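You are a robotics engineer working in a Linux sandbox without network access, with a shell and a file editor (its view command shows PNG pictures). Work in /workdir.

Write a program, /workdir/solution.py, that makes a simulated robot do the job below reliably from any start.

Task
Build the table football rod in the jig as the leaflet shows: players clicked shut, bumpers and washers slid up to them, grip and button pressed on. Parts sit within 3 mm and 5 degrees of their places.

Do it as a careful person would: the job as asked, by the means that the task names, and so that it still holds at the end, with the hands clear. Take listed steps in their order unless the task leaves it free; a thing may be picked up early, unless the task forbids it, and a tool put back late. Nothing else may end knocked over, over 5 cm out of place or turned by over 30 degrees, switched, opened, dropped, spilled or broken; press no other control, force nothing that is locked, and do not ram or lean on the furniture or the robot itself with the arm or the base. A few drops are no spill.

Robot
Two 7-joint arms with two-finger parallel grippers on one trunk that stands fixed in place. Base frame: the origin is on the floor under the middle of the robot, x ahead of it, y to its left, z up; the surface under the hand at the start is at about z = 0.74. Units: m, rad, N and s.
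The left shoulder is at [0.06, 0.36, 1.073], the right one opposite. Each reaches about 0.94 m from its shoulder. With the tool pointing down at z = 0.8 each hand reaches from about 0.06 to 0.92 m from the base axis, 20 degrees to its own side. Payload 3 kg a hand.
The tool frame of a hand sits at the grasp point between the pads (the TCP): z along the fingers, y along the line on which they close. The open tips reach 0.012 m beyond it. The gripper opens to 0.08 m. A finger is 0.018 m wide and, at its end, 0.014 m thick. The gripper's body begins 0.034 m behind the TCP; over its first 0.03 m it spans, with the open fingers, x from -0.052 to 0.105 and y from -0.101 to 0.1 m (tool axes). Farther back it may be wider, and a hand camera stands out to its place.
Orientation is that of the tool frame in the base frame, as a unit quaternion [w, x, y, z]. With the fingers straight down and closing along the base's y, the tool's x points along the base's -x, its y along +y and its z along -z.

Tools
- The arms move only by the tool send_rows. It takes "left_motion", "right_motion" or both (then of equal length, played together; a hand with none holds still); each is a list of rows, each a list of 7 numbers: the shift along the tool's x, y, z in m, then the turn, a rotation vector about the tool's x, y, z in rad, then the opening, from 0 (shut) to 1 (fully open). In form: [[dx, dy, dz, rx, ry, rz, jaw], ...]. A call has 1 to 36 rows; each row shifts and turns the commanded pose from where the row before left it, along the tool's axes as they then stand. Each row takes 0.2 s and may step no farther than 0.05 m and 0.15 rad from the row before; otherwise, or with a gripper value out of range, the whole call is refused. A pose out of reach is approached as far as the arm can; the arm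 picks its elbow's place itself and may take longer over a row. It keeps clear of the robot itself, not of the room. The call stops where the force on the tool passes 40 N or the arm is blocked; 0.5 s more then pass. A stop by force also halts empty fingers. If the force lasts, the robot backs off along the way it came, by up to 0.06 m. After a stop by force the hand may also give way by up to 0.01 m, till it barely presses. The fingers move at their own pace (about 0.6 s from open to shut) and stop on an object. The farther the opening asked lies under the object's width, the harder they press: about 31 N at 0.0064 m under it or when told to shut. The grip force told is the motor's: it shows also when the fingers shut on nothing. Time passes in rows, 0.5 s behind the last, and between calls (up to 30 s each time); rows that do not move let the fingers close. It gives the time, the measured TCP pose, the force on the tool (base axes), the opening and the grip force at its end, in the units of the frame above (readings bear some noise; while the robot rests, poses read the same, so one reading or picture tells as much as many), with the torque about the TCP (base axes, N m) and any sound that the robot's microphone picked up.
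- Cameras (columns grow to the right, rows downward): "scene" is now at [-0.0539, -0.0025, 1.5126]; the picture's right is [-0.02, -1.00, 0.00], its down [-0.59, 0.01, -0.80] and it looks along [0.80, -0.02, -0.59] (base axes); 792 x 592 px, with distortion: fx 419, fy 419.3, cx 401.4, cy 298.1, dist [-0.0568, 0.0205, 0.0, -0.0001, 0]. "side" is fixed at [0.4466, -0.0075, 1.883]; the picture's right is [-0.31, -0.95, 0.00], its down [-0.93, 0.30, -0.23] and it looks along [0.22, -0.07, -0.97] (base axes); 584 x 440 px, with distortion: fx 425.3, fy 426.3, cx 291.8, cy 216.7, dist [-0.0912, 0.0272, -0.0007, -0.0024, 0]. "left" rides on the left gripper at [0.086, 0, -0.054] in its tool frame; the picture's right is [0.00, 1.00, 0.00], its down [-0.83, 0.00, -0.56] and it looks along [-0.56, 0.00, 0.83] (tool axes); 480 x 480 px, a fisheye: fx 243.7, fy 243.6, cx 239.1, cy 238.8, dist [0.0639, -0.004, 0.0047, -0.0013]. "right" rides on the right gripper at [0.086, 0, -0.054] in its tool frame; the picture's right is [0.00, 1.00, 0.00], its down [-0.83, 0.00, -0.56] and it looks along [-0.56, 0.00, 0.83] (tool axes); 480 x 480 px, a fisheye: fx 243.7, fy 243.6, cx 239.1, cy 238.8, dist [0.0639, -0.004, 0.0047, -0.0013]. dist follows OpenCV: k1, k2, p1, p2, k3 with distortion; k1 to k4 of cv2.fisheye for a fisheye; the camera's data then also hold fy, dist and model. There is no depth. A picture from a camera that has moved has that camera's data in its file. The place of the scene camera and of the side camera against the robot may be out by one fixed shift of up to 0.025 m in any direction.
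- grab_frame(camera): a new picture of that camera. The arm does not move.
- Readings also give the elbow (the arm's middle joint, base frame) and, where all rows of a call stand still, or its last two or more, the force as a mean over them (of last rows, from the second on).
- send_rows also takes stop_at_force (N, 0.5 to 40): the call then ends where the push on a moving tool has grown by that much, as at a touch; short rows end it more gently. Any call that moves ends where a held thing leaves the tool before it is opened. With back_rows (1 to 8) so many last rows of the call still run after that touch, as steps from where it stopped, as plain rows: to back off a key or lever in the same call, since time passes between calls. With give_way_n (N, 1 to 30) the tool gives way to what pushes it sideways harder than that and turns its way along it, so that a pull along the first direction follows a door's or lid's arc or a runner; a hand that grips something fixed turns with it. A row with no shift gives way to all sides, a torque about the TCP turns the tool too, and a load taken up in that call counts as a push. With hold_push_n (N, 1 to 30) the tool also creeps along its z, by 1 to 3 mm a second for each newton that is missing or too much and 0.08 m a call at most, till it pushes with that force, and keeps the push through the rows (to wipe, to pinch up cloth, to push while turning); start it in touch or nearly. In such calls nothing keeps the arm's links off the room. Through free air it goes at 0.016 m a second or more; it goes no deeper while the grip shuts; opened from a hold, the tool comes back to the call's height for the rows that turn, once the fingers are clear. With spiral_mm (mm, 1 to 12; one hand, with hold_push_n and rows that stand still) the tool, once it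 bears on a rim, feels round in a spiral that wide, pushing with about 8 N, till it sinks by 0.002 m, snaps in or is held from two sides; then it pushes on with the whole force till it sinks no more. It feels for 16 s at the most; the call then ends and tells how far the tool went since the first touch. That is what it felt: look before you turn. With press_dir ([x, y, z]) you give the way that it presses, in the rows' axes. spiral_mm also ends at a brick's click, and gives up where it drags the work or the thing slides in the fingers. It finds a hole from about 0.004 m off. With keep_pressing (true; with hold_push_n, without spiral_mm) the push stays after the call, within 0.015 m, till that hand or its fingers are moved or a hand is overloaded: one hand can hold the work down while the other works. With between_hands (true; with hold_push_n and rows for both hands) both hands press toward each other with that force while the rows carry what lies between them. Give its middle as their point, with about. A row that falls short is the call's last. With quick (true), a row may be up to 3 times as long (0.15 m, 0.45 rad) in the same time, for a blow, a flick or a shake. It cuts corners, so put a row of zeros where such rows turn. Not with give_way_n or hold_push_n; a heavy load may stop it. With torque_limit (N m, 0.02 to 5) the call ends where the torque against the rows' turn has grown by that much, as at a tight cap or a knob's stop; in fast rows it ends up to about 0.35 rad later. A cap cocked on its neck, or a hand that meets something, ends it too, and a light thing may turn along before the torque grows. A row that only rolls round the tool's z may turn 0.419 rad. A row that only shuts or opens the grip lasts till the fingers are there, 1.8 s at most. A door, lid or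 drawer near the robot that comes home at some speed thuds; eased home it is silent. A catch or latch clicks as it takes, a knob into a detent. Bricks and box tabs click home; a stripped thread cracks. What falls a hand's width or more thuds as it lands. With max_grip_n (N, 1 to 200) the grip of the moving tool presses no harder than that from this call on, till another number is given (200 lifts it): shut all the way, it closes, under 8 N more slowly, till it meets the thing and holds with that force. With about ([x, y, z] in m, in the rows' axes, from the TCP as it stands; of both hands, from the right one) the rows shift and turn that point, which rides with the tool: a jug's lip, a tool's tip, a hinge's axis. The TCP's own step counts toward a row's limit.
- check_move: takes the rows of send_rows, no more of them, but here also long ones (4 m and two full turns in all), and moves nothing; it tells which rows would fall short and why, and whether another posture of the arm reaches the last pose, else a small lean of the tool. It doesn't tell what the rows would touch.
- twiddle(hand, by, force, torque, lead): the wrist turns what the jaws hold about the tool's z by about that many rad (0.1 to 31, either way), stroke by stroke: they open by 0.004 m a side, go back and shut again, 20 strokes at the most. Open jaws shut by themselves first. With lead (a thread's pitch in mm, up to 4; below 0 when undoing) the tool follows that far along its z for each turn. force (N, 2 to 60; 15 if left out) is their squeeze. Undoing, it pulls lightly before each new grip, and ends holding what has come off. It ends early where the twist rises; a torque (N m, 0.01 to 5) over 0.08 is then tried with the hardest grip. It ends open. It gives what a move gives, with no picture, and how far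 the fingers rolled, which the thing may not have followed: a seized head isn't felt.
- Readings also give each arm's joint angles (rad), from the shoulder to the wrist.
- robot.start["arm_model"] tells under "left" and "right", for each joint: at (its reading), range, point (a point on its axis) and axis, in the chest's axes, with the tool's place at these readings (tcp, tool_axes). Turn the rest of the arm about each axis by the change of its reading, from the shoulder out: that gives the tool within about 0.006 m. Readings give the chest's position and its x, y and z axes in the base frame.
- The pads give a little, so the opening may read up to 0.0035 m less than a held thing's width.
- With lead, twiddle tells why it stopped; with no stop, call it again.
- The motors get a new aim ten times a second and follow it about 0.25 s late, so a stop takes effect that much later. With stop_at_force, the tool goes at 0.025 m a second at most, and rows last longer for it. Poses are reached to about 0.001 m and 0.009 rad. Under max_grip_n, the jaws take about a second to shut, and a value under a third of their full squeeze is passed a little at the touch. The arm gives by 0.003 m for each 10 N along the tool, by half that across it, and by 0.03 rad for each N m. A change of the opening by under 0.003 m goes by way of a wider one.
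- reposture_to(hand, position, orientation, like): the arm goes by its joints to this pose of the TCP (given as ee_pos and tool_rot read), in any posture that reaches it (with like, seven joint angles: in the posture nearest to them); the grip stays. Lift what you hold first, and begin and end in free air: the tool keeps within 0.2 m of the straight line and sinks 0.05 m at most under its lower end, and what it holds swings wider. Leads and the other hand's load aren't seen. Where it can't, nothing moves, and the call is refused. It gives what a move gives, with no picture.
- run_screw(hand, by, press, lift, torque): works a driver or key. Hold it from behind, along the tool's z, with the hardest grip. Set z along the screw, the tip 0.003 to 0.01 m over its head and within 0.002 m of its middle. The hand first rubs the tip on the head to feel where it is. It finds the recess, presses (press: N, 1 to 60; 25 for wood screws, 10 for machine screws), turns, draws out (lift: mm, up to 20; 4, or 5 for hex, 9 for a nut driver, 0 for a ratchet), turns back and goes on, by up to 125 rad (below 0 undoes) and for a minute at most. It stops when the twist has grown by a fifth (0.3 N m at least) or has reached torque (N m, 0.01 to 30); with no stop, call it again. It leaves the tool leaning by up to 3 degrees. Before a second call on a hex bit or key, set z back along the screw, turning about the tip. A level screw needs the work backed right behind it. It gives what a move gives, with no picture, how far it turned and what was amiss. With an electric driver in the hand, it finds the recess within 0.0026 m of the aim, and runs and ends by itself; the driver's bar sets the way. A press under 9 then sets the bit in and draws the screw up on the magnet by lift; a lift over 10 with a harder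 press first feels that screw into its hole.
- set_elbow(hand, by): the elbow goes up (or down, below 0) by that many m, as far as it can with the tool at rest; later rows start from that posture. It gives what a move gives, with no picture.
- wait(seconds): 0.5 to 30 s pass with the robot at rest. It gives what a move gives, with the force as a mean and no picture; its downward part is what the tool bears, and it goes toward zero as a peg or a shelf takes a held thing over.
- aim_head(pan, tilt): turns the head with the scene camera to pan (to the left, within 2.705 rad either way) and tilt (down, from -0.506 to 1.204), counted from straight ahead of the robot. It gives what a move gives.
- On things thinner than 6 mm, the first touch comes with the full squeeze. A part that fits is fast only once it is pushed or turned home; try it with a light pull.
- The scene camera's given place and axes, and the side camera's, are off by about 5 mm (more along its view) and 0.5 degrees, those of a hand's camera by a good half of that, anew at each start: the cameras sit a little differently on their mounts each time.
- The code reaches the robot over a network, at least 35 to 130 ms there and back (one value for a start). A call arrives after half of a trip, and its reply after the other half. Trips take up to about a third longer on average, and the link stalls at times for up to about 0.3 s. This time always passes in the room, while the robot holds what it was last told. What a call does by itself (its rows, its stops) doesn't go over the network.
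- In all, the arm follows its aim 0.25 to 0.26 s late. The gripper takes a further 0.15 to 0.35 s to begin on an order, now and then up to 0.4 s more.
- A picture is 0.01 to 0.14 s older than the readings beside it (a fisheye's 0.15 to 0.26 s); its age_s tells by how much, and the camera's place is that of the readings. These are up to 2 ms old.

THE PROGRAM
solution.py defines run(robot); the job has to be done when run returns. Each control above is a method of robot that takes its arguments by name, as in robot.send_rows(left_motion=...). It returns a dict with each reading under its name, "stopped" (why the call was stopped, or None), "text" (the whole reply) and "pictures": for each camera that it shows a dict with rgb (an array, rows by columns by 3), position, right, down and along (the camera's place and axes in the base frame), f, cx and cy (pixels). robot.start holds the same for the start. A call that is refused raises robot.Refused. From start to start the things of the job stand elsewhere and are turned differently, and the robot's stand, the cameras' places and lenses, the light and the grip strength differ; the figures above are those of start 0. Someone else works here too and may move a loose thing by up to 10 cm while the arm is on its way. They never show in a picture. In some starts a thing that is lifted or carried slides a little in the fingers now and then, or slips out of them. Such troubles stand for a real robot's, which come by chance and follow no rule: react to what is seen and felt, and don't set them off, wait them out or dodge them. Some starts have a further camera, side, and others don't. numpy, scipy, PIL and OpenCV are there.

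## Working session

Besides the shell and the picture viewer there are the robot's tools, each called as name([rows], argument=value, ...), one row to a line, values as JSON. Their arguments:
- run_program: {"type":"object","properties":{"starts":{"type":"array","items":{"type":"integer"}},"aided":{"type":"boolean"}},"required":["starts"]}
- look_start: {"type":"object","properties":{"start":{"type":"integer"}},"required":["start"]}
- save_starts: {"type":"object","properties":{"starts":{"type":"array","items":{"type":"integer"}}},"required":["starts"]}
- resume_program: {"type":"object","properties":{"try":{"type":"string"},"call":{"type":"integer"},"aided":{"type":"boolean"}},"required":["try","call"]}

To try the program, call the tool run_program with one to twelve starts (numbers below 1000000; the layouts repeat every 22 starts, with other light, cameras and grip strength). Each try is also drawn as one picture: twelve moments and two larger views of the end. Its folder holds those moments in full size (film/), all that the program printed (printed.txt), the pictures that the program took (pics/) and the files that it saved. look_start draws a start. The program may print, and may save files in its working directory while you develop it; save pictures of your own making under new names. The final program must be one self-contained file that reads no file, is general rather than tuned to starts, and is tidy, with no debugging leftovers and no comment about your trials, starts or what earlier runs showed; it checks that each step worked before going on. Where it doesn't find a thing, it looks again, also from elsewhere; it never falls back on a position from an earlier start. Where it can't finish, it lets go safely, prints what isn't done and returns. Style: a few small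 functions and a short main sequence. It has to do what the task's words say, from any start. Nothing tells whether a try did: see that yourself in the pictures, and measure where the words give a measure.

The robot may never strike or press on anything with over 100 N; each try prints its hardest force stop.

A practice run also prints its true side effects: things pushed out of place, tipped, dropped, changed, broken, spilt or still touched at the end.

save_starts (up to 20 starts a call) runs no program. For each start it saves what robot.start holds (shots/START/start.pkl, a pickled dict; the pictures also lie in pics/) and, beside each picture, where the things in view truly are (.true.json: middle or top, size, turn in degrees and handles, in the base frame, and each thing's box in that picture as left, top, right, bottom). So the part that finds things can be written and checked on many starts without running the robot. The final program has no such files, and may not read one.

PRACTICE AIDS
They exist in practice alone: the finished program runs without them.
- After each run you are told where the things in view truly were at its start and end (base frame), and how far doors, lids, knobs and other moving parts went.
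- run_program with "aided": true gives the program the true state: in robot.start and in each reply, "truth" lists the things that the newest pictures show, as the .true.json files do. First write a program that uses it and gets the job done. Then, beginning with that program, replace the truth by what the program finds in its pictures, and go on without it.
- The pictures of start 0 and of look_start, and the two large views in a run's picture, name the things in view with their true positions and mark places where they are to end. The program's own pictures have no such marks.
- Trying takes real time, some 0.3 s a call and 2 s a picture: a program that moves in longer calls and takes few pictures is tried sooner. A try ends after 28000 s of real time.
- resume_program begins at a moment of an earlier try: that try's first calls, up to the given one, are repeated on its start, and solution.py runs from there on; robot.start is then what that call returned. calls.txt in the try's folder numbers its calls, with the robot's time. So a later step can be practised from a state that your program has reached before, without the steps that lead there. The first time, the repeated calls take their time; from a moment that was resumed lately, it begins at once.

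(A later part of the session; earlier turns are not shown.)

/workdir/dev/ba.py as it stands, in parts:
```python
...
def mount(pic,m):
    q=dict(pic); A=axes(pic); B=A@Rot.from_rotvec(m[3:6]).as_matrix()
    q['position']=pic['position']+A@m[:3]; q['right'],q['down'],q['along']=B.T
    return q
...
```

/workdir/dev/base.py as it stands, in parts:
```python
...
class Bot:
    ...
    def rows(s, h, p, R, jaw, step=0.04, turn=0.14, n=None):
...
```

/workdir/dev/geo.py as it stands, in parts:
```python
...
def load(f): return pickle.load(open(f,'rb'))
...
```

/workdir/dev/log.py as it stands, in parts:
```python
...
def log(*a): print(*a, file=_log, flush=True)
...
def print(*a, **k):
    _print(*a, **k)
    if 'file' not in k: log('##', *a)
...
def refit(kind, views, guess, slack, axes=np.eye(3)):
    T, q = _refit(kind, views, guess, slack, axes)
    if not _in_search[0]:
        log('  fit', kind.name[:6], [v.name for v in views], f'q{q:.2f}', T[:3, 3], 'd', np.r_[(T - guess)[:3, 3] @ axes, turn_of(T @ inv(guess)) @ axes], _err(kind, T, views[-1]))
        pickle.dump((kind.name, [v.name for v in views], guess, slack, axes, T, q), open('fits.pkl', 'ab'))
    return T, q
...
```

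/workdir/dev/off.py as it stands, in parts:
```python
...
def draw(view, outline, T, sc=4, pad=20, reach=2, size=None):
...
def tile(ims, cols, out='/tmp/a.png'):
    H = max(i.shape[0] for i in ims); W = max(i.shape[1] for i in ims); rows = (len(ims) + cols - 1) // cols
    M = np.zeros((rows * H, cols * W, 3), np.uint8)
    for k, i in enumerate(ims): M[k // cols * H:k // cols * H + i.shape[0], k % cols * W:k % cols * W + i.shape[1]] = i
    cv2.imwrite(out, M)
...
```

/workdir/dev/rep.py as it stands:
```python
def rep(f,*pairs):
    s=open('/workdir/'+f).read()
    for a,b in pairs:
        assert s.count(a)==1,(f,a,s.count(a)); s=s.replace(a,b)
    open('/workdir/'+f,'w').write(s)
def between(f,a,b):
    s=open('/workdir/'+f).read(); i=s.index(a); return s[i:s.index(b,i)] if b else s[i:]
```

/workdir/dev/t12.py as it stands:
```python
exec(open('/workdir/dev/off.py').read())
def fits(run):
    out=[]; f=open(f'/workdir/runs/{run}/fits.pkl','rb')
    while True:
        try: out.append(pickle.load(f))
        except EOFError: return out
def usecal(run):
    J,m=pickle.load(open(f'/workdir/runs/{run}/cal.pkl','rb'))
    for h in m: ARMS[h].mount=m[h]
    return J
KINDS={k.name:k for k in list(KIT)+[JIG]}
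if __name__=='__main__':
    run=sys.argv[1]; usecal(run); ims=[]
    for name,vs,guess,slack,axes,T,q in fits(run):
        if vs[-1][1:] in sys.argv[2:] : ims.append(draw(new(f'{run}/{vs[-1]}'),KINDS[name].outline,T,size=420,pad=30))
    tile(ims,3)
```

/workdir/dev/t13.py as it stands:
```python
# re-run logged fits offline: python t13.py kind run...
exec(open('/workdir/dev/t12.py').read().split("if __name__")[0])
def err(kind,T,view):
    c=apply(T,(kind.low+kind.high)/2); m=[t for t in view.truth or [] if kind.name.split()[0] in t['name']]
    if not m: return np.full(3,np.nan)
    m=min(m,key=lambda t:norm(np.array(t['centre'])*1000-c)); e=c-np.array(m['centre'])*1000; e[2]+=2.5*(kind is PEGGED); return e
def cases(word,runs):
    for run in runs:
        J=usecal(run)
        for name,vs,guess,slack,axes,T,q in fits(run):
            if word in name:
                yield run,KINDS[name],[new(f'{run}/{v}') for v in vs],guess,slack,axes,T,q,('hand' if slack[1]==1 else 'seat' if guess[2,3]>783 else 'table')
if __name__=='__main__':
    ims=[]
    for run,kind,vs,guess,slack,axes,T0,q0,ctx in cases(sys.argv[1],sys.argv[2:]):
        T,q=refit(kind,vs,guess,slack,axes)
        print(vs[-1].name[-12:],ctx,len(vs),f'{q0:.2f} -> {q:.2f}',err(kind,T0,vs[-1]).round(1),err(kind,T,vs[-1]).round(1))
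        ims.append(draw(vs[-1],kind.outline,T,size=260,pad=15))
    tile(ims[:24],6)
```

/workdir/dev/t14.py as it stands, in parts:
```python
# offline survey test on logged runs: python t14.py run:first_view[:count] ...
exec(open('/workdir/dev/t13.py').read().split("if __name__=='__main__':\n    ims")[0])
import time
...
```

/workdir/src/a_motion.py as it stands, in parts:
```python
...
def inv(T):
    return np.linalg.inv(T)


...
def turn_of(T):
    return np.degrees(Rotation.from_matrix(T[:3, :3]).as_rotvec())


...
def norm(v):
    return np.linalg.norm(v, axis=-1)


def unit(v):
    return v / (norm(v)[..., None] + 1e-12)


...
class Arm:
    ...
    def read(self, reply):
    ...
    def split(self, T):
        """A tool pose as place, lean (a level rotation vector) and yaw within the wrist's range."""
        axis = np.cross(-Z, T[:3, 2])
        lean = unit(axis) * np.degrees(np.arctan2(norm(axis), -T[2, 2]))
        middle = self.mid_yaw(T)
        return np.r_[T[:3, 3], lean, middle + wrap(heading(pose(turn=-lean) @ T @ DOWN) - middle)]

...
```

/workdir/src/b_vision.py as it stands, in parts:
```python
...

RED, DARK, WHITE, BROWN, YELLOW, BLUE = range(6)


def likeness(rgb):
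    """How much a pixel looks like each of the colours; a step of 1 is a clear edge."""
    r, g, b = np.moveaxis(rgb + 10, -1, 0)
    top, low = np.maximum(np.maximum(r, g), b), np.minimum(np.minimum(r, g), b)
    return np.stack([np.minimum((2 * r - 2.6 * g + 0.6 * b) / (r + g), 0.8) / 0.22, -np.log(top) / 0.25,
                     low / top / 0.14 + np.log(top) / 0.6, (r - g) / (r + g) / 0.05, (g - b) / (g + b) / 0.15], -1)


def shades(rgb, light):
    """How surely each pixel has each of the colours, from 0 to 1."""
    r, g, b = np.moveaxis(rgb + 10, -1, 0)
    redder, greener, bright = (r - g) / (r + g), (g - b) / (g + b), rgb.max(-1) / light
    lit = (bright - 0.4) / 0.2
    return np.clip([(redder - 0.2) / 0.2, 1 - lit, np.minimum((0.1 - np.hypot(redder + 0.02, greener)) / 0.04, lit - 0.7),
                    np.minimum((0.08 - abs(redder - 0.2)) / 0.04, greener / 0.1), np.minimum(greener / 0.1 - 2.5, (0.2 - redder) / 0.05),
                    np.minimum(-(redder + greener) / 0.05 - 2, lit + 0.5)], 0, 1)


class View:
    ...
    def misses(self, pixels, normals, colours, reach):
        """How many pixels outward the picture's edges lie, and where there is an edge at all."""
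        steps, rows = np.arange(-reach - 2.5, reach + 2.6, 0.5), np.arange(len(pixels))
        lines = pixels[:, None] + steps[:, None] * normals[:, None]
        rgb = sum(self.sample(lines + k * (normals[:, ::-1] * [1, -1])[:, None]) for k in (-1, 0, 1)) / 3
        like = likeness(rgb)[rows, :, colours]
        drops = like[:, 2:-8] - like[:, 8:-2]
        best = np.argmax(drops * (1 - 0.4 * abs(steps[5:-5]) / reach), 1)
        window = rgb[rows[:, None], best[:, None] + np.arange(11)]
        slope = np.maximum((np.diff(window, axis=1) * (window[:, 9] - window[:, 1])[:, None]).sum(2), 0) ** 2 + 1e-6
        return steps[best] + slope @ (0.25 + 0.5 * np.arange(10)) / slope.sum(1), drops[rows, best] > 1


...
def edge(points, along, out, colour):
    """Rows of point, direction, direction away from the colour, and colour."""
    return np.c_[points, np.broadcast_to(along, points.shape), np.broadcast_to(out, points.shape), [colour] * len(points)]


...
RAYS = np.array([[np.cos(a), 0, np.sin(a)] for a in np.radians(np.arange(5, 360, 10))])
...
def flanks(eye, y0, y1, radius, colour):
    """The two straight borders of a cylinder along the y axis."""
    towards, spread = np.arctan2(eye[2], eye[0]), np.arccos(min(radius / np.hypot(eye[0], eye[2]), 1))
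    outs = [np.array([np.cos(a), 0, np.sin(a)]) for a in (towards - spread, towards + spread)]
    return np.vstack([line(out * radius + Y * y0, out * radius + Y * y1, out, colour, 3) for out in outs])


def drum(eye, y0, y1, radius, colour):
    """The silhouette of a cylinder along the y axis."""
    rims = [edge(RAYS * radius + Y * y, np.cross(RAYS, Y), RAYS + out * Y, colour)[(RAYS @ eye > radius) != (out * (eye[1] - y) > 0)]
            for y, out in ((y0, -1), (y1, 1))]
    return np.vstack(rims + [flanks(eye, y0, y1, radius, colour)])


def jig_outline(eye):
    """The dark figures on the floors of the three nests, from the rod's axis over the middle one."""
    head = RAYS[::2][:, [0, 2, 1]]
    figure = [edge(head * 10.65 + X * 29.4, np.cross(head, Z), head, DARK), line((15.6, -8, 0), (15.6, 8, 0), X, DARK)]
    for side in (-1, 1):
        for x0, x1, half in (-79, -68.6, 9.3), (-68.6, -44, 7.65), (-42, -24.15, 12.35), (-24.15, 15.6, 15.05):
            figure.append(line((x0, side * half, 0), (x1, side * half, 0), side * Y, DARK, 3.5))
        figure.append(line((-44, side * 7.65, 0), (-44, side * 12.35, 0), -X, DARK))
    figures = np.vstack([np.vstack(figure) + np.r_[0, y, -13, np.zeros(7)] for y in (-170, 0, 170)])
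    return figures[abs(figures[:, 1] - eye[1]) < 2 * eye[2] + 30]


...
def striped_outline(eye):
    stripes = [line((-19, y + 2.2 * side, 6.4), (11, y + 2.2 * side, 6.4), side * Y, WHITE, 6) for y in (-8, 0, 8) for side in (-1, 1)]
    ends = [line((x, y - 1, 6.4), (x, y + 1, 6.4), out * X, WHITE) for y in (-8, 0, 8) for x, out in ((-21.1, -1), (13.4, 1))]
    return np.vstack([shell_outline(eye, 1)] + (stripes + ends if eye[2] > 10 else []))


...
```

```bash
cd /workdir && sed -i "s/slack\[1\]==1/slack[1]==0.5/" dev/t13.py && cat > dev/t15.py <<'E'
# in-hand fits: python t15.py kind run...
exec(open('/workdir/dev/t13.py').read().split("if __name__")[0].replace("exec(open('/workdir/dev/t12.py').read().split(","exec(open('/workdir/dev/t12.py').read().split('if __'+'name__')[0])\n#",1) if False else open('/workdir/dev/t13.py').read().rsplit("if __name__",1)[0])
ims=[]; rows=[]
for run,kind,vs,guess,slack,axes,T0,q0,ctx in cases(sys.argv[1],sys.argv[2:]):
    if ctx!='hand': continue
    T,q=refit(kind,vs,guess,slack,axes)
    rows.append((q,vs[-1].name[-12:],f'{q0:.2f} -> {q:.2f}','prior',err(kind,guess,vs[-1]).round(1),'was',err(kind,T0,vs[-1]).round(1),'now',err(kind,T,vs[-1]).round(1),(turn_of(T@inv(guess))@axes).round(1)))
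    ims.append((q,draw(vs[-1],kind.outline,T,size=390,pad=15)))
for r in sorted(rows,key=lambda r:r[0]): print(*r[1:])
tile([i for q,i in sorted(ims,key=lambda i:i[0])][:12],4)
E
python dev/t15.py striped 020_start0 020_start4 020_start5 020_start8 020_start9 | head -30
```

```text
_start5/v049 0.39 -> 0.39 prior [ 0.4  0.5 -0.2] was [ 0.8  0.3 -0.6] now [ 0.8  0.3 -0.6] [ 0.2 -1.3 -0. ]
_start4/v056 0.41 -> 0.41 prior [ 0.5 -0.3  3.1] was [-7.6 -0.1  1.2] now [-7.6 -0.1  1.2] [0.1 3.7 0.3]
_start5/v063 0.41 -> 0.41 prior [ 0.6 -0.3  0.7] was [ 0.8 -0.3  0. ] now [ 0.8 -0.3  0. ] [-0.1 -1.2  0.2]
_start4/v049 0.41 -> 0.41 prior [ 0.  -0.5  1.3] was [-0.5 -0.2  0.9] now [-0.5 -0.2  0.9] [-0.  -0.1 -0. ]
_start4/v063 0.42 -> 0.42 prior [ 0.3 -0.5  1.3] was [-0.1 -0.2  0.8] now [-0.1 -0.2  0.8] [-0.2 -0.1 -0. ]
_start5/v056 0.43 -> 0.43 prior [ 0.2  0.6 -0.2] was [ 0.5  0.4 -0.6] now [ 0.5  0.4 -0.6] [ 0.3 -1.2  0.2]
_start5/v042 0.43 -> 0.43 prior [ 0.3 -0.3 -0.1] was [ 0.3 -0.5 -0.3] now [ 0.3 -0.5 -0.3] [ 0.6 -1.   0.1]
_start5/v070 0.43 -> 0.43 prior [0.6 0.5 0.5] was [0.6 0.4 0.3] now [0.6 0.4 0.3] [ 0.  -1.4 -0.1]
_start4/v070 0.44 -> 0.44 prior [-0.7 -0.2  0.6] was [-0.6  0.1  0.2] now [-0.6  0.1  0.2] [ 0.4 -0.2 -0.4]
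_start5/v077 0.46 -> 0.46 prior [-0.1 -0.1  0.4] was [ 0.1 -0.3 -0.1] now [ 0.1 -0.3 -0.1] [ 0.1 -1.1  0.2]
_start5/v082 0.46 -> 0.46 prior [-0.1  0.   0.6] was [ 0.  -0.3 -0.1] now [ 0.  -0.3 -0.1] [-0.4 -1.1  0.1]
_start9/v054 0.49 -> 0.49 prior [-0.8 -0.4  0.3] was [ 0.  -0.2 -0.1] now [ 0.  -0.2 -0.1] [-0.5 -0.5  0.2]
_start8/v045 0.56 -> 0.56 prior [ 0.2 -0.3  0.4] was [ 0.3 -0.3 -0.3] now [ 0.3 -0.3 -0.3] [-0.2 -0.4 -0. ]
_start4/v039 0.57 -> 0.57 prior [ 0.2 -0.1  0.3] was [ 0.4  0.  -0.3] now [ 0.4  0.  -0.3] [-0.1 -0.6  0.1]
_start4/v044 0.57 -> 0.57 prior [ 0.6 -0.1  0.3] was [ 0.8 -0.  -0.1] now [ 0.8 -0.  -0.1] [ 0.1 -0.8  0.2]
_start0/v064 0.59 -> 0.59 prior [ 0.3 -0.2  0.1] was [ 0.5 -0.  -0.2] now [ 0.5 -0.  -0.2] [-0.9 -0.3  0.2]
_start9/v049 0.59 -> 0.59 prior [ 0.2 -0.3 -0.1] was [ 0.4 -0.1 -0.6] now [ 0.4 -0.1 -0.6] [ 0.1 -0.7  0. ]
_start0/v047 0.61 -> 0.61 prior [-0.4  0.5  0.1] was [ 0.2  0.6 -0.2] now [ 0.2  0.6 -0.2] [ 0.4 -0.6  0.1]
_start4/v080 0.62 -> 0.62 prior [-0.2 -0.2  0.5] was [ 0.5 -0.4 -0. ] now [ 0.5 -0.4 -0. ] [-0.4  0.   0.2]
_start8/v050 0.63 -> 0.63 prior [ 0.2  0.3 -0.4] was [ 0.4  0.3 -1. ] now [ 0.4  0.3 -1. ] [-0.  -0.6  0.1]
_start0/v042 0.67 -> 0.67 prior [-0.   0.1  0.4] was [ 0.4  0.2 -0.2] now [ 0.4  0.2 -0.2] [ 0.3 -0.6 -0. ]
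_start9/v062 0.70 -> 0.70 prior [-0.5 -0.1  0.6] was [-0.3  0.1  0.3] now [-0.3  0.1  0.3] [-0.  -0.6  0.1]
_start9/v059 0.71 -> 0.71 prior [-0.5  0.3 -0.3] was [-0.7  0.9 -0.2] now [-0.7  0.9 -0.2] [ 0.  -0.3 -0.2]
_start0/v052 0.72 -> 0.72 prior [0.3 0.9 0.2] was [ 0.2  2.9 -0.4] now [ 0.2  2.9 -0.4] [0.8 0.5 0.1]
_start5/v087 0.72 -> 0.72 prior [-0.6  0.4  0.4] was [ 0.1  0.3 -0.1] now [ 0.1  0.3 -0.1] [-0.4 -0.5 -0.2]
_start4/v077 0.73 -> 0.73 prior [ 0.6 -0.2  1.2] was [-0.1 -0.1  1. ] now [-0.1 -0.1  1. ] [ 0.2 -0.3  0. ]
_start9/v034 0.75 -> 0.75 prior [-0.3  0.7  0.3] was [-0.4  0.6  0.2] now [-0.4  0.6  0.2] [ 0.3 -0.1 -0.1]
_start8/v055 0.78 -> 0.78 prior [ 0.5  0.1 -0.3] was [ 0.4  0.2 -0.7] now [ 0.4  0.2 -0.7] [ 0.1 -0.3  0. ]
_start5/v034 0.80 -> 0.80 prior [-0.6  0.2 -0.2] was [-0.5  0.2 -0.8] now [-0.5  0.2 -0.8] [-0.1 -0.6 -0.1]
_start8/v037 0.86 -> 0.86 prior [-0.2  0.2 -0.6] was [-0.3 -0.4 -1.1] now [-0.3 -0.4 -1.1] [ 0.1 -0.3 -0.1]
```

View /tmp/a.png

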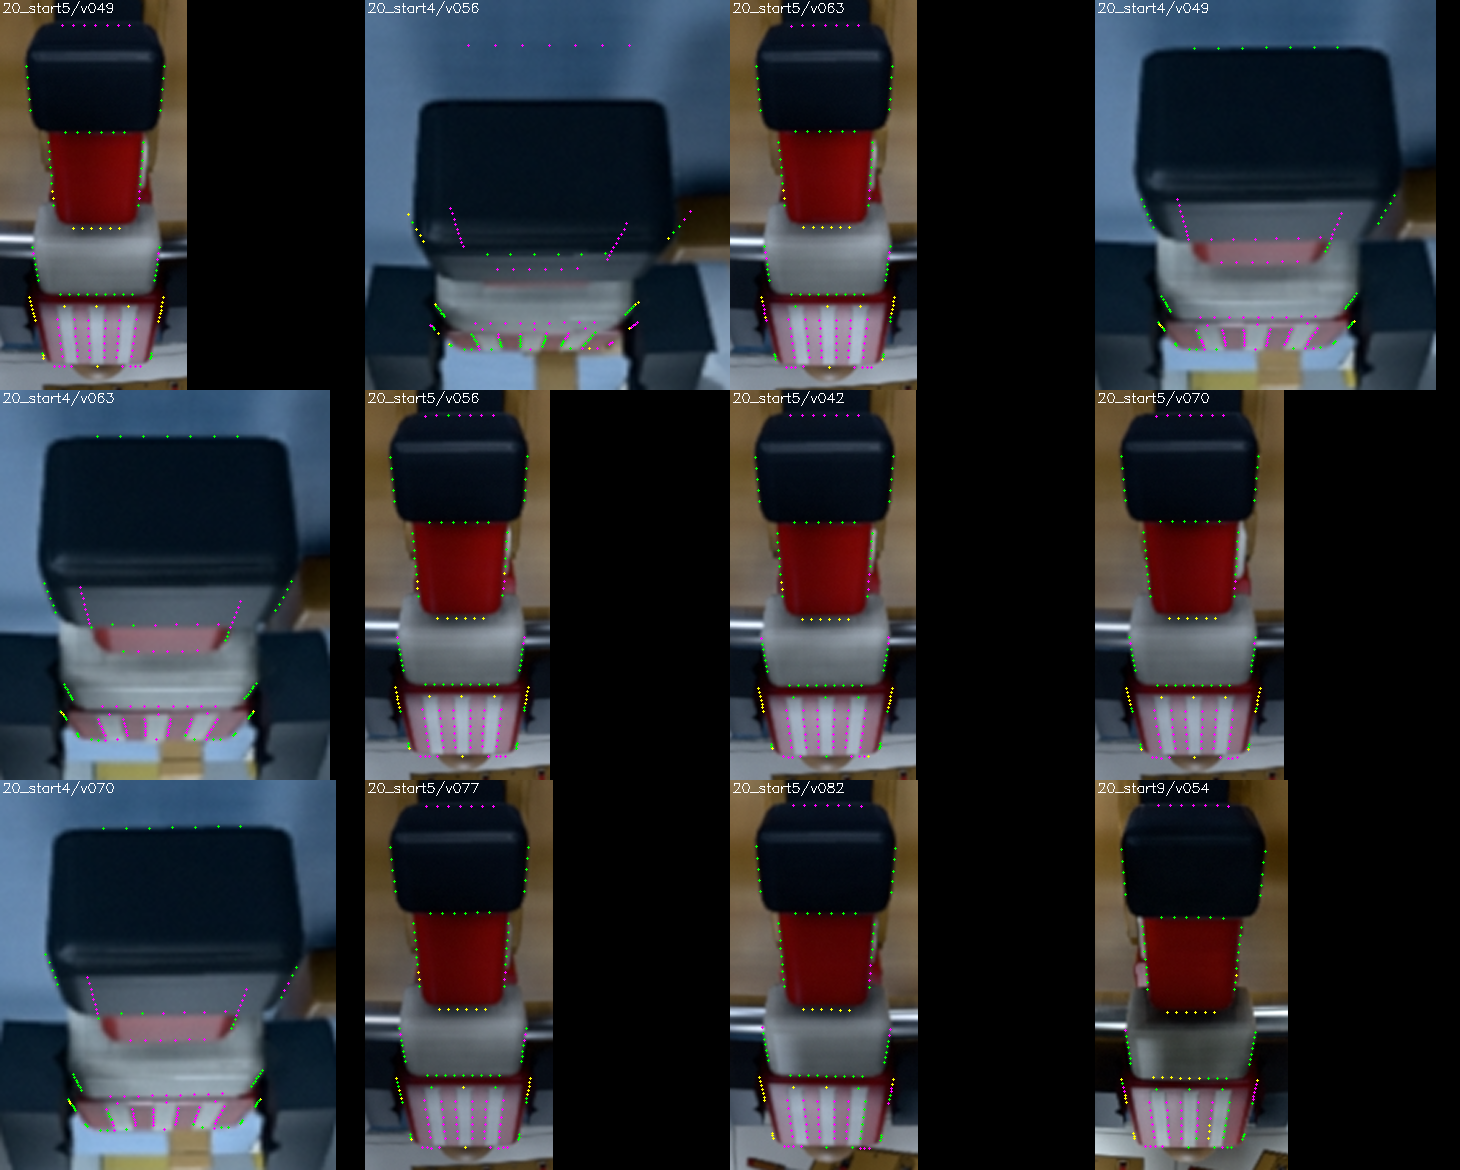

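```bash
cd /workdir && R="020_start0 020_start3 020_start4 020_start5 020_start6 020_start8 020_start9 020_start14"; python dev/t15.py bumper $R; python dev/t15.py grip $R;  python dev/t15.py washer $R
```

```text
_start0/v069 0.67 -> 0.67 prior [ 0.2  0.9 -0.8] was [0.1 0.7 0.3] now [0.1 0.7 0.3] [-0.   1.7 -0.1]
_start4/v090 0.67 -> 0.67 prior [ 0.6 -1.5 -0.8] was [ 0.1 -0.9  0.6] now [ 0.1 -0.9  0.6] [-0.   1.3 -0.2]
_start5/v097 0.67 -> 0.67 prior [-0.  -0.8 -1.6] was [-0.3 -0.7 -0.4] now [-0.3 -0.7 -0.4] [-0.   2.2 -0.1]
_start9/v067 0.67 -> 0.67 prior [ 0.6  1.1 -2.1] was [ 0.4  0.4 -0.4] now [ 0.4  0.4 -0.4] [-0.   1.8 -0.1]
_start3/v068 0.69 -> 0.69 prior [-0.3 -1.2 -0.2] was [-0.4 -0.2  0.7] now [-0.4 -0.2  0.7] [0.  1.7 0.3]
_start6/v059 0.69 -> 0.69 prior [ 0.3 -0.7 -1.6] was [ 0.3 -0.5 -0.1] now [ 0.3 -0.5 -0.1] [0.  1.9 0.1]
_start9/v072 0.69 -> 0.69 prior [ 0.4 -1.  -0.6] was [ 0.7 -0.4 -0.2] now [ 0.7 -0.4 -0.2] [0.  1.3 0. ]
start14/v079 0.69 -> 0.69 prior [ 0.8 -1.2 -2. ] was [ 0.5 -1.1 -0.7] now [ 0.5 -1.1 -0.7] [-0.   0.5 -0.2]
_start0/v074 0.71 -> 0.71 prior [ 0.5  0.7 -2.7] was [ 0.3  0.  -0.8] now [ 0.3  0.  -0.8] [0.  0.9 0.1]
_start3/v063 0.71 -> 0.71 prior [ 0.2  0.5 -1.1] was [ 0.2  0.8 -0.4] now [ 0.2  0.8 -0.4] [-0.   0.9 -0.2]
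_start5/v092 0.71 -> 0.71 prior [ 0.6  0.8 -1.2] was [0.8 0.5 0.1] now [0.8 0.5 0.1] [-0.   1.8 -0.5]
_start8/v065 0.71 -> 0.71 prior [ 0.5 -1.2 -1.5] was [ 0.3 -0.4 -0.3] now [ 0.3 -0.4 -0.3] [0.  1.5 0.2]
_start6/v054 0.73 -> 0.73 prior [ 0.2  0.5 -0.4] was [ 0.1 -0.1 -0.2] now [ 0.1 -0.1 -0.2] [-0.   1.1 -0.3]
_start4/v085 0.75 -> 0.75 prior [-0.3 -0.   0. ] was [-0.5  0.1  0.8] now [-0.5  0.1  0.8] [-0.   0.7 -0.3]
start14/v072 0.75 -> 0.75 prior [-0.1  0.2 -1. ] was [-0.2 -0.5  0.5] now [-0.2 -0.5  0.5] [ 0.   1.8 -0.2]
_start8/v060 0.77 -> 0.77 prior [ 0.5  0.1 -1.4] was [ 0.5  0.1 -0.3] now [ 0.5  0.1 -0.3] [-0.   1.8 -0.3]
_start9/v091 0.77 -> 0.77 prior [ 0.6 -0.1 -0.8] was [ 0.3  0.5 -0.6] now [ 0.3  0.5 -0.6] [0.  0.4 0.5]
_start5/v116 0.78 -> 0.78 prior [-0.3 -1.2 -0.7] was [-0.   0.2 -1.3] now [-0.   0.2 -1.3] [ 0.  -0.4 -0.7]
_start3/v083 0.80 -> 0.80 prior [ 0.3 -0.9 -1.3] was [ 0.2 -0.1 -0.3] now [ 0.2 -0.1 -0.3] [-0.  -0.3  0.4]
_start4/v109 0.84 -> 0.84 prior [ 0.6 -1.2  0.7] was [0.1 0.1 0.4] now [0.1 0.1 0.4] [0.  0.5 0.8]
_start8/v084 0.84 -> 0.84 prior [-0.1 -1.4 -0.5] was [-0.3  0.1 -0.5] now [-0.3  0.1 -0.5] [0.  0.9 0.8]
_start0/v093 0.87 -> 0.87 prior [ 0.7  0.  -1.5] was [ 0.5  0.4 -0.9] now [ 0.5  0.4 -0.9] [0.  0.7 0.6]
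start14/v106 0.88 -> 0.88 prior [ 0.6 -2.  -0.9] was [ 0.5 -0.3 -0.7] now [ 0.5 -0.3 -0.7] [-0.  -0.7  0. ]
_start6/v080 0.89 -> 0.89 prior [ 0.2 -1.  -1. ] was [-0.2  0.3 -1.1] now [-0.2  0.3 -1.1] [0.  0.5 0.9]
_start3/v073 0.29 -> 0.29 prior [-0.1 -0.7  1.5] was [-0.2  1.2  0.2] now [-0.2  1.2  0.2] [0.  0.6 0. ]
_start4/v104 0.39 -> 0.39 prior [-0.9  1.5  5.5] was [-0.7  1.7  1.9] now [-0.7  1.7  1.9] [ 0.   2.6 -0. ]
_start5/v109 0.39 -> 0.39 prior [0.1 1.7 1.7] was [0.3 0.8 0.9] now [0.3 0.8 0.9] [-0.   2.  -0.1]
start14/v101 0.40 -> 0.40 prior [ 0.2  0.2 -1.2] was [-0.3  0.3  0.3] now [-0.3  0.3  0.3] [-0.   2.4 -0.1]
_start9/v084 0.42 -> 0.42 prior [-0.  1.  1.] was [0.3 1.1 0.9] now [0.3 1.1 0.9] [-0.   2.2  0.1]
_start5/v102 0.43 -> 0.43 prior [-0.4 -0.4 -2.4] was [-0.8 -0.7  0. ] now [-0.8 -0.7  0. ] [0.  5.1 0.1]
_start8/v070 0.45 -> 0.45 prior [-0.1 -0.5  0.3] was [-0.9 -1.4  1.2] now [-0.9 -1.4  1.2] [0.  3.6 0.2]
_start3/v078 0.46 -> 0.46 prior [0.1 0.3 1.1] was [0.2 1.1 1.3] now [0.2 1.1 1.3] [-0.   2.2  0. ]
_start6/v073 0.46 -> 0.46 prior [ 0.4  1.  -0.3] was [0.7 0.9 1. ] now [0.7 0.9 1. ] [0.  2.7 0.2]
_start9/v077 0.46 -> 0.46 prior [-0.3 -1.3  0.6] was [-0.2  0.8 -1.1] now [-0.2  0.8 -1.1] [0.  3.5 0.2]
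start14/v094 0.46 -> 0.46 prior [-0.3 -0.5 -1.4] was [-0.3  0.8 -1.1] now [-0.3  0.8 -1.1] [0.  3.2 0.4]
_start4/v097 0.47 -> 0.47 prior [ 0.3 -0.8  5. ] was [0.1 1.  0.5] now [0.1 1.  0.5] [-0.   3.3 -0.2]
_start8/v077 0.47 -> 0.47 prior [ 0.2 -0.7 -2.3] was [ 0.   0.8 -0.3] now [ 0.   0.8 -0.3] [0.  1.7 0.2]
_start0/v081 0.49 -> 0.49 prior [-0.3 -0.8 -0.3] was [-0.3  1.4 -1.2] now [-0.3  1.4 -1.2] [0.  3.5 0.1]
_start0/v088 0.53 -> 0.53 prior [ 1.  -0.6 -2.7] was [0.8 0.5 0.4] now [0.8 0.5 0.4] [0.  3.7 0.6]
_start6/v066 0.64 -> 0.64 prior [-0.1  1.3 -3.2] was [-0.3  2.  -1.4] now [-0.3  2.  -1.4] [0.  4.1 0.3]
```

View /tmp/a.png

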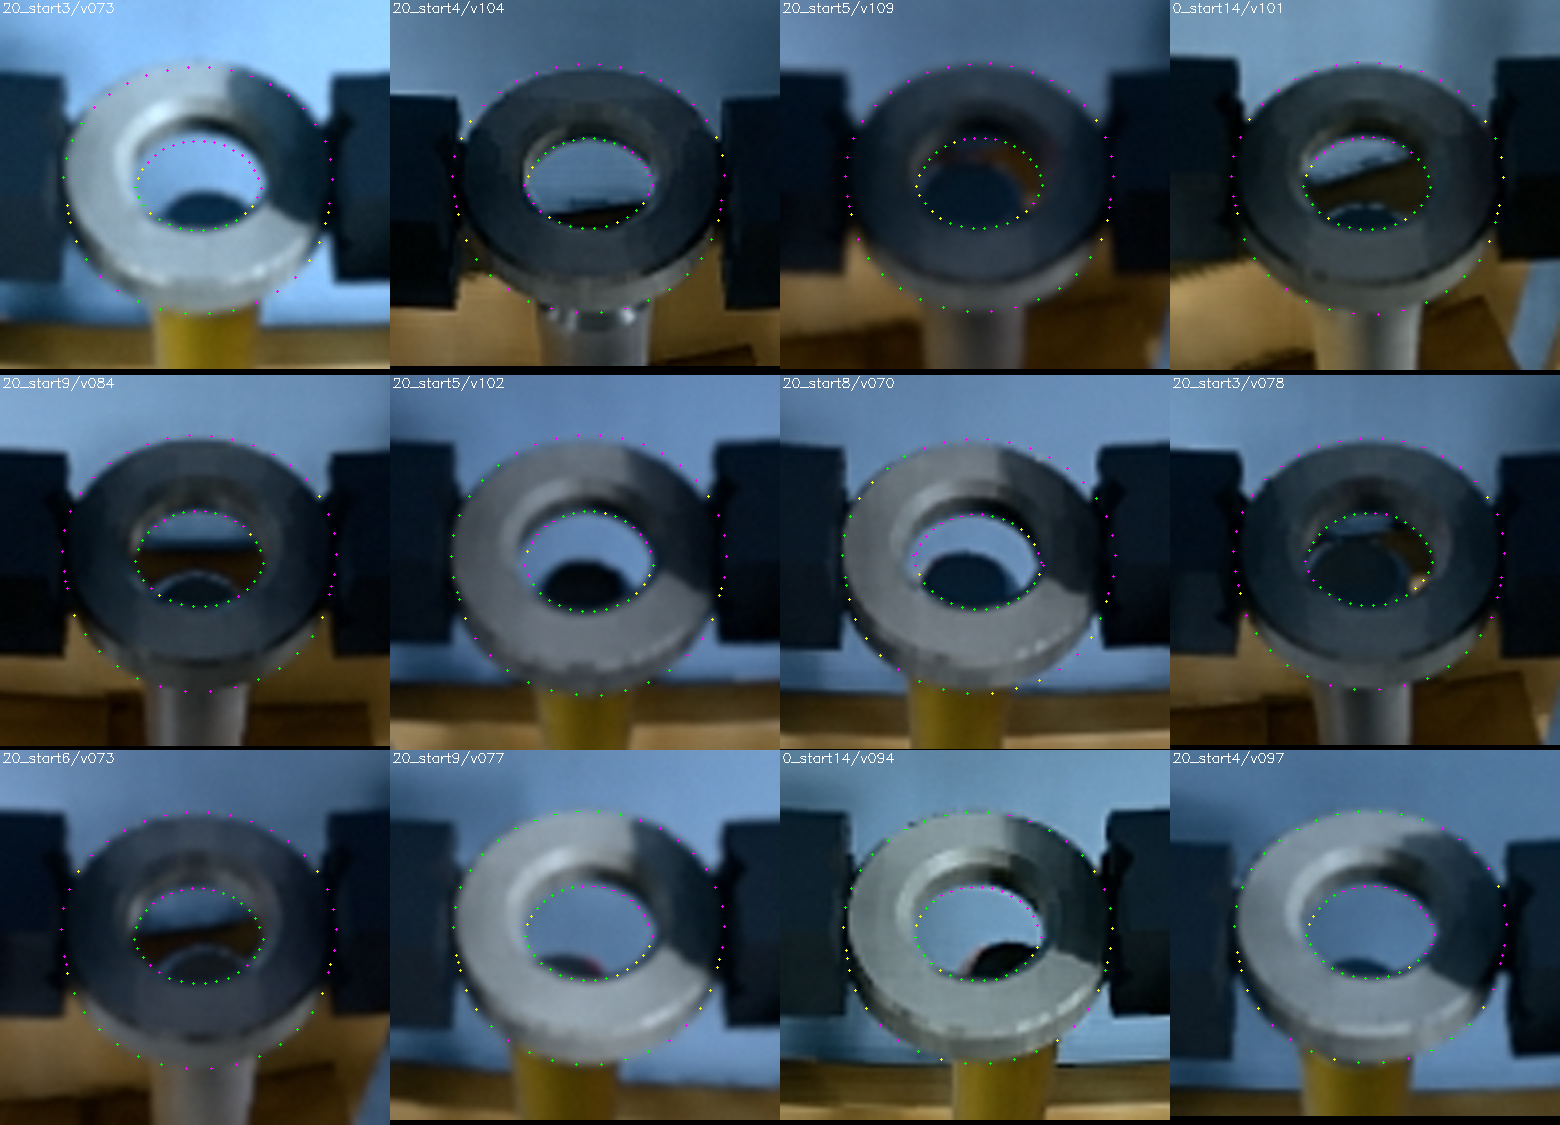

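```bash
cd /workdir
cat > /tmp/e.py <<'E'
exec(open('dev/rep.py').read())
rep('src/b_vision.py',
("RED, DARK, WHITE, BROWN, YELLOW, BLUE = range(6)\n", "RED, DARK, WHITE, BROWN, YELLOW, BLUE = range(6)\nANY = -1\n"),
('''def shades(rgb, light):''','''def contrasts(inner, outer):
    """How clearly each of the colours ends between two pixels, and last how clearly they differ at all."""
    return np.dstack([likeness(inner) - likeness(outer), norm(np.log((inner + 10) / (outer + 10))) / 0.3])


def shades(rgb, light):'''),
('''        like = likeness(rgb)[rows, :, colours]
        drops = like[:, 2:-8] - like[:, 8:-2]
''','''        drops = contrasts(rgb[:, 2:-8], rgb[:, 8:-2])[rows, :, colours]
'''),
("if eye[2] > 10 else []","if eye[2] > 0.6 * norm(eye[:2]) else []"))
E
python /tmp/e.py; cat > dev/t16.py <<'E'
# tune round outlines: python t16.py kind
exec(open('/workdir/dev/t13.py').read().rsplit("if __name__",1)[0])
R="020_start0 020_start3 020_start4 020_start5 020_start6 020_start8 020_start9 020_start14".split()
C=[]
for c in cases(sys.argv[1],R):
    run,kind,vs,guess,slack,axes,T0,q0,ctx=c
    if q0>0.25 and norm(err(kind,T0,vs[-1]))<4: C.append((c,{h:a.mount.copy() for h,a in ARMS.items()}))
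def ev(outline,label,pitch=None):
    res={}
    for (run,kind,vs,guess,slack,axes,T0,q0,ctx),m in C:
        for h in m: ARMS[h].mount=m[h]
        kind.outline=outline
        s=list(slack)
        if pitch and ctx=='hand': s[4]=pitch
        T,q=refit(kind,vs,guess,s,axes); e=err(kind,T,vs[-1]); e[1]*=np.sign(T[1,1])
        res.setdefault(ctx+str(len(vs)),[]).append(np.r_[q,e,(turn_of(T@inv(guess))@axes)[1]])
    print(label)
    for k,v in sorted(res.items()): v=np.array(v); print('    ',k,len(v),'q',v[:,0].mean().round(2),v[:,0].min().round(2),'mean',v[:,1:].mean(0).round(1),'sd',v[:,1:].std(0).round(1),flush=True)
def washer(r,h,br,bh,c):
    def f(eye):
        bore = [edge(RAYS * br + Y * y, np.cross(RAYS, Y), -RAYS, c)[RAYS @ eye * eye[1] * y > (eye[0] ** 2 + eye[2] ** 2) / 2] for y in (-bh, bh)]
        return np.vstack([drum(eye, -h, h, r, c)] + bore)
    return f
if __name__=='__main__':
    print({(t['name'],tuple(t['size'])) for c,m in C[:3] for t in c[2][-1].truth if 'shell' not in t['name']})
    for a in sys.argv[2:]:
        p=eval(a)
        ev(washer(*p) if sys.argv[1]=='washer' else (lambda eye: drum(eye,-p[1],p[1],p[0],p[2])),a)
E
nproc; time python dev/t16.py washer "14.8,2.7,7.15,1.9,WHITE" "14.8,2.7,7.15,1.9,ANY" "14.5,2.5,7.4,1.5,ANY" "14.5,2.2,7.5,1.0,ANY"
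```

```text
2Traceback (most recent call last):
  File "/workdir/dev/t16.py", line 25, in <module>
    print({(t['name'],tuple(t['size'])) for c,m in C[:3] for t in c[2][-1].truth if 'shell' not in t['name']})
                            ~^^^^^^^^
KeyError: 'size'

real	0m2.498s
user	0m2.336s
sys	0m0.281s
```

```bash
cd /workdir && sed -i "s/    print({(t\['name'\],tuple.*/    pass/" dev/t16.py; python - <<'E'
import json,glob
seen=set()
for f in glob.glob('/workdir/shots/0/pics/*.true.json'):
    for t in json.load(open(f))['things']:
        if t['name'] not in seen and 'shell' not in t['name']: seen.add(t['name']); print({k:v for k,v in t.items() if k!='box'})
E
time python dev/t16.py washer "14.8,2.7,7.15,1.9,WHITE" "14.8,2.7,7.15,1.9,ANY" "14.5,2.5,7.4,1.5,ANY" "14.5,2.2,7.5,1.0,ANY"
```

```text
{'name': 'steel rod', 'centre': [0.905, -0.13, 0.777], 'size': [0.014, 0.014, 0.67], 'yaw': 90.0, 'tilt': 90, 'foot_top_z': [0.77, 0.784]}
{'name': 'rubber bumper', 'centre': [0.639, 0.005, 0.763], 'size': [0.03, 0.03, 0.024], 'yaw': 0.0, 'tilt': 90, 'foot_top_z': [0.747, 0.779]}
{'name': 'nylon washer', 'centre': [0.641, 0.056, 0.763], 'size': [0.03, 0.03, 0.007], 'yaw': -180.0, 'tilt': 90, 'foot_top_z': [0.747, 0.779]}
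{'name': 'wooden grip', 'centre': [0.641, -0.1, 0.762], 'size': [0.029, 0.029, 0.096], 'yaw': 180.0, 'tilt': 90, 'foot_top_z': [0.747, 0.778]}
{'name': 'end button', 'centre': [0.641, -0.199, 0.761], 'size': [0.027, 0.027, 0.02], 'yaw': 134.0, 'tilt': 94, 'foot_top_z': [0.746, 0.776]}
14.8,2.7,7.15,1.9,WHITE
     hand1 16 q 0.45 0.29 mean [-0.1 -0.1  0.2  2.9] sd [0.5 1.1 1.  1. ]
     seat2 40 q 0.55 0.35 mean [-0.1 -0.6  0.7 -0. ] sd [0.3 0.5 0.4 0. ]
     table1 13 q 0.86 0.75 mean [ 0.2 -0.2  2.  -0. ] sd [0.6 1.5 0.7 0. ]
     table2 16 q 0.82 0.64 mean [0.3 0.1 0.4 0. ] sd [0.5 0.7 0.8 0. ]
14.8,2.7,7.15,1.9,ANY
     hand1 16 q 0.74 0.6 mean [-0.   0.4 -0.1  3.3] sd [0.5 0.6 0.7 1. ]
     seat2 40 q 0.63 0.46 mean [-0.2 -0.5  0.6 -0. ] sd [0.3 0.5 0.4 0. ]
     table1 13 q 0.88 0.76 mean [ 0.2 -0.2  2.  -0. ] sd [0.6 1.6 0.8 0. ]
     table2 16 q 0.84 0.71 mean [0.3 0.  0.4 0. ] sd [0.5 0.8 0.8 0. ]
14.5,2.5,7.4,1.5,ANY
     hand1 16 q 0.72 0.65 mean [-0.1 -1.4  1.   0.1] sd [0.5 0.9 1.  0.8]
     seat2 40 q 0.53 0.39 mean [-0.2 -1.   1.  -0. ] sd [0.4 0.8 0.4 0. ]
     table1 13 q 0.69 0.61 mean [ 0.1 -0.5  4.6 -0. ] sd [0.6 3.3 1.2 0. ]
     table2 16 q 0.66 0.55 mean [ 0.2  0.3  1.8 -0. ] sd [0.5 1.9 1.  0. ]
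14.5,2.2,7.5,1.0,ANY
     hand1 16 q 0.56 0.46 mean [ 0.1  0.4 -0.8  0.8] sd [0.5 1.1 1.1 1.5]
     seat2 40 q 0.46 0.38 mean [-0.2 -2.5  0.7  0. ] sd [0.3 2.1 0.5 0. ]
     table1 13 q 0.63 0.43 mean [ 0.3 -2.   2.9 -0. ] sd [0.8 1.8 4.  0. ]
     table2 16 q 0.55 0.48 mean [0.4 1.1 1.1 0. ] sd [0.7 2.7 1.4 0. ]
real	0m11.855s
user	0m11.923s
sys	0m0.136s
```

```bash
cd /workdir && cat > /tmp/e.py <<'E'
exec(open('dev/rep.py').read())
print(open('dev/rep.py').read())
s=open('src/b_vision.py').read()
a=s.index('def drum('); b=s.index('def jig_outline')
s=s[:a]+'''def drum(eye, half, radius, rounding, colour):
    """The silhouette of a cylinder along the y axis, with rounded rims."""
    lines = [flanks(eye, rounding - half, half - rounding, radius, colour)]
    for out in -Y, Y:
        centres = RAYS * (radius - rounding) + out * (half - rounding)
        across, along = ((eye - centres) * RAYS).sum(1), (eye - centres) @ out
        normals = unit(abs(along)[:, None] * RAYS + abs(across)[:, None] * out)
        lines.append(edge(centres + rounding * normals, np.cross(RAYS, Y), normals, colour)[across * along < 0])
    return np.vstack(lines)


'''+s[b:]
open('src/b_vision.py','w').write(s)
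rep('dev/t16.py',("def washer(r,h,br,bh,c):","def washer(h,r,ro,c,br,bh):"),("drum(eye, -h, h, r, c)","drum(eye,h,r,ro,c)"),("drum(eye,-p[1],p[1],p[0],p[2])","drum(eye,*p)"))
E
python /tmp/e.py; (python dev/t16.py washer "3.5,15,1.5,ANY,7.4,1.5" "3.5,15,1.0,ANY,7.4,1.5" "3.5,15,2,ANY,7.4,1.5" "3.5,14.8,1.5,ANY,7.4,1.8" "3.5,15,1.5,ANY,7.6,2.0" > /tmp/o1.txt &  python dev/t16.py bumper "11.65,14.75,0.01,DARK" "12,15,1,DARK" "12,15,2,DARK" "12,15,3,DARK" ; wait; cat /tmp/o1.txt)
```

```text
def rep(f,*pairs):
    s=open('/workdir/'+f).read()
    for a,b in pairs:
        assert s.count(a)==1,(f,a,s.count(a)); s=s.replace(a,b)
    open('/workdir/'+f,'w').write(s)
def between(f,a,b):
    s=open('/workdir/'+f).read(); i=s.index(a); return s[i:s.index(b,i)] if b else s[i:]

11.65,14.75,0.01,DARK
     hand1 16 q 0.71 0.67 mean [ 0.2  0.4 -0.   1.4] sd [0.4 0.4 0.5 0.5]
     seat2 23 q 0.78 0.62 mean [-0.1  0.2  0.1  0. ] sd [0.4 0.7 0.7 0. ]
     table1 16 q 0.86 0.81 mean [-0.3  0.1 -1.7 -0. ] sd [0.3 1.2 0.7 0. ]
     table2 16 q 0.83 0.75 mean [-0.4  0.2 -0.8 -0. ] sd [0.2 0.7 0.4 0. ]
12,15,1,DARK
     hand1 16 q 0.71 0.65 mean [ 0.2  0.7 -0.3  1.6] sd [0.4 0.3 0.4 0.6]
     seat2 23 q 0.79 0.67 mean [-0.1  0.5 -0.1  0. ] sd [0.4 0.7 0.7 0. ]
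     table1 16 q 0.87 0.83 mean [-0.3  0.2 -2.4 -0. ] sd [0.3 1.7 0.7 0. ]
     table2 16 q 0.83 0.77 mean [-0.4  0.2 -1.3 -0. ] sd [0.2 1.2 0.4 0. ]
12,15,2,DARK
     hand1 16 q 0.72 0.66 mean [ 0.1 -0.8  0.6  1.1] sd [0.4 0.3 0.5 0.3]
     seat2 23 q 0.75 0.56 mean [-0.1 -0.   0.3  0. ] sd [0.4 0.8 0.8 0. ]
     table1 16 q 0.87 0.84 mean [-0.4  0.2 -1.  -0. ] sd [0.3 1.1 0.8 0. ]
     table2 16 q 0.83 0.74 mean [-0.4  0.3 -0.4 -0. ] sd [0.2 0.6 0.5 0. ]
12,15,3,DARK
     hand1 16 q 0.71 0.62 mean [-0.  -2.5  1.5  0.8] sd [0.4 0.4 0.5 0.4]
     seat2 23 q 0.61 0.46 mean [-0.1  0.1  0.3  0. ] sd [0.4 1.  0.8 0. ]
     table1 16 q 0.82 0.78 mean [-0.4  0.2 -0.5 -0. ] sd [0.3 1.3 0.8 0. ]
     table2 16 q 0.75 0.64 mean [-0.4  0.4 -0.2 -0. ] sd [0.2 1.  0.6 0. ]
3.5,15,1.5,ANY,7.4,1.5
     hand1 16 q 0.75 0.62 mean [-0.   0.2 -0.   0.2] sd [0.4 0.5 0.7 0.9]
     seat2 40 q 0.65 0.54 mean [-0.1 -0.6  0.5 -0. ] sd [0.3 0.4 0.4 0. ]
     table1 13 q 0.75 0.69 mean [ 0.3  0.5  1.  -0. ] sd [0.6 1.4 1.3 0. ]
     table2 16 q 0.78 0.64 mean [ 0.3  0.4  0.  -0. ] sd [0.5 0.7 0.8 0. ]
3.5,15,1.0,ANY,7.4,1.5
     hand1 16 q 0.75 0.64 mean [-0.   1.2 -0.6  0.4] sd [0.4 0.6 0.7 1. ]
     seat2 40 q 0.66 0.54 mean [-0.1 -0.4  0.3 -0. ] sd [0.3 0.4 0.4 0. ]
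     table1 13 q 0.75 0.67 mean [ 0.4  0.7 -0.1 -0. ] sd [0.6 0.9 1.1 0. ]
     table2 16 q 0.79 0.64 mean [ 0.3  0.4 -0.4 -0. ] sd [0.5 0.8 0.8 0. ]
3.5,15,2,ANY,7.4,1.5
     hand1 16 q 0.74 0.65 mean [-0.1 -0.7  0.6 -0. ] sd [0.4 0.6 0.8 1. ]
     seat2 40 q 0.62 0.41 mean [-0.1 -0.8  0.8 -0. ] sd [0.3 0.5 0.4 0. ]
     table1 13 q 0.73 0.7 mean [ 0.3  0.4  1.8 -0. ] sd [0.6 1.6 1.2 0. ]
     table2 16 q 0.74 0.61 mean [ 0.3  0.5  0.5 -0. ] sd [0.5 0.7 0.8 0. ]
3.5,14.8,1.5,ANY,7.4,1.8
     hand1 16 q 0.75 0.67 mean [-0.1 -0.5  0.4  1.2] sd [0.4 0.5 0.7 0.9]
     seat2 40 q 0.62 0.46 mean [-0.2 -0.7  0.8 -0. ] sd [0.3 0.6 0.4 0. ]
     table1 13 q 0.82 0.73 mean [ 0.2 -0.1  2.6 -0. ] sd [0.6 2.1 1.  0. ]
     table2 16 q 0.82 0.66 mean [ 0.2  0.1  0.6 -0. ] sd [0.5 0.9 0.8 0. ]
3.5,15,1.5,ANY,7.6,2.0
     hand1 16 q 0.74 0.64 mean [-0.   0.5 -0.2  0.9] sd [0.4 0.5 0.7 0.9]
     seat2 40 q 0.65 0.54 mean [-0.1 -0.5  0.5 -0. ] sd [0.3 0.4 0.4 0. ]
     table1 13 q 0.85 0.79 mean [ 0.3  0.3  1.1 -0. ] sd [0.6 1.2 1.  0. ]
     table2 16 q 0.84 0.73 mean [ 0.3  0.2  0.  -0. ] sd [0.5 0.7 0.8 0. ]
```

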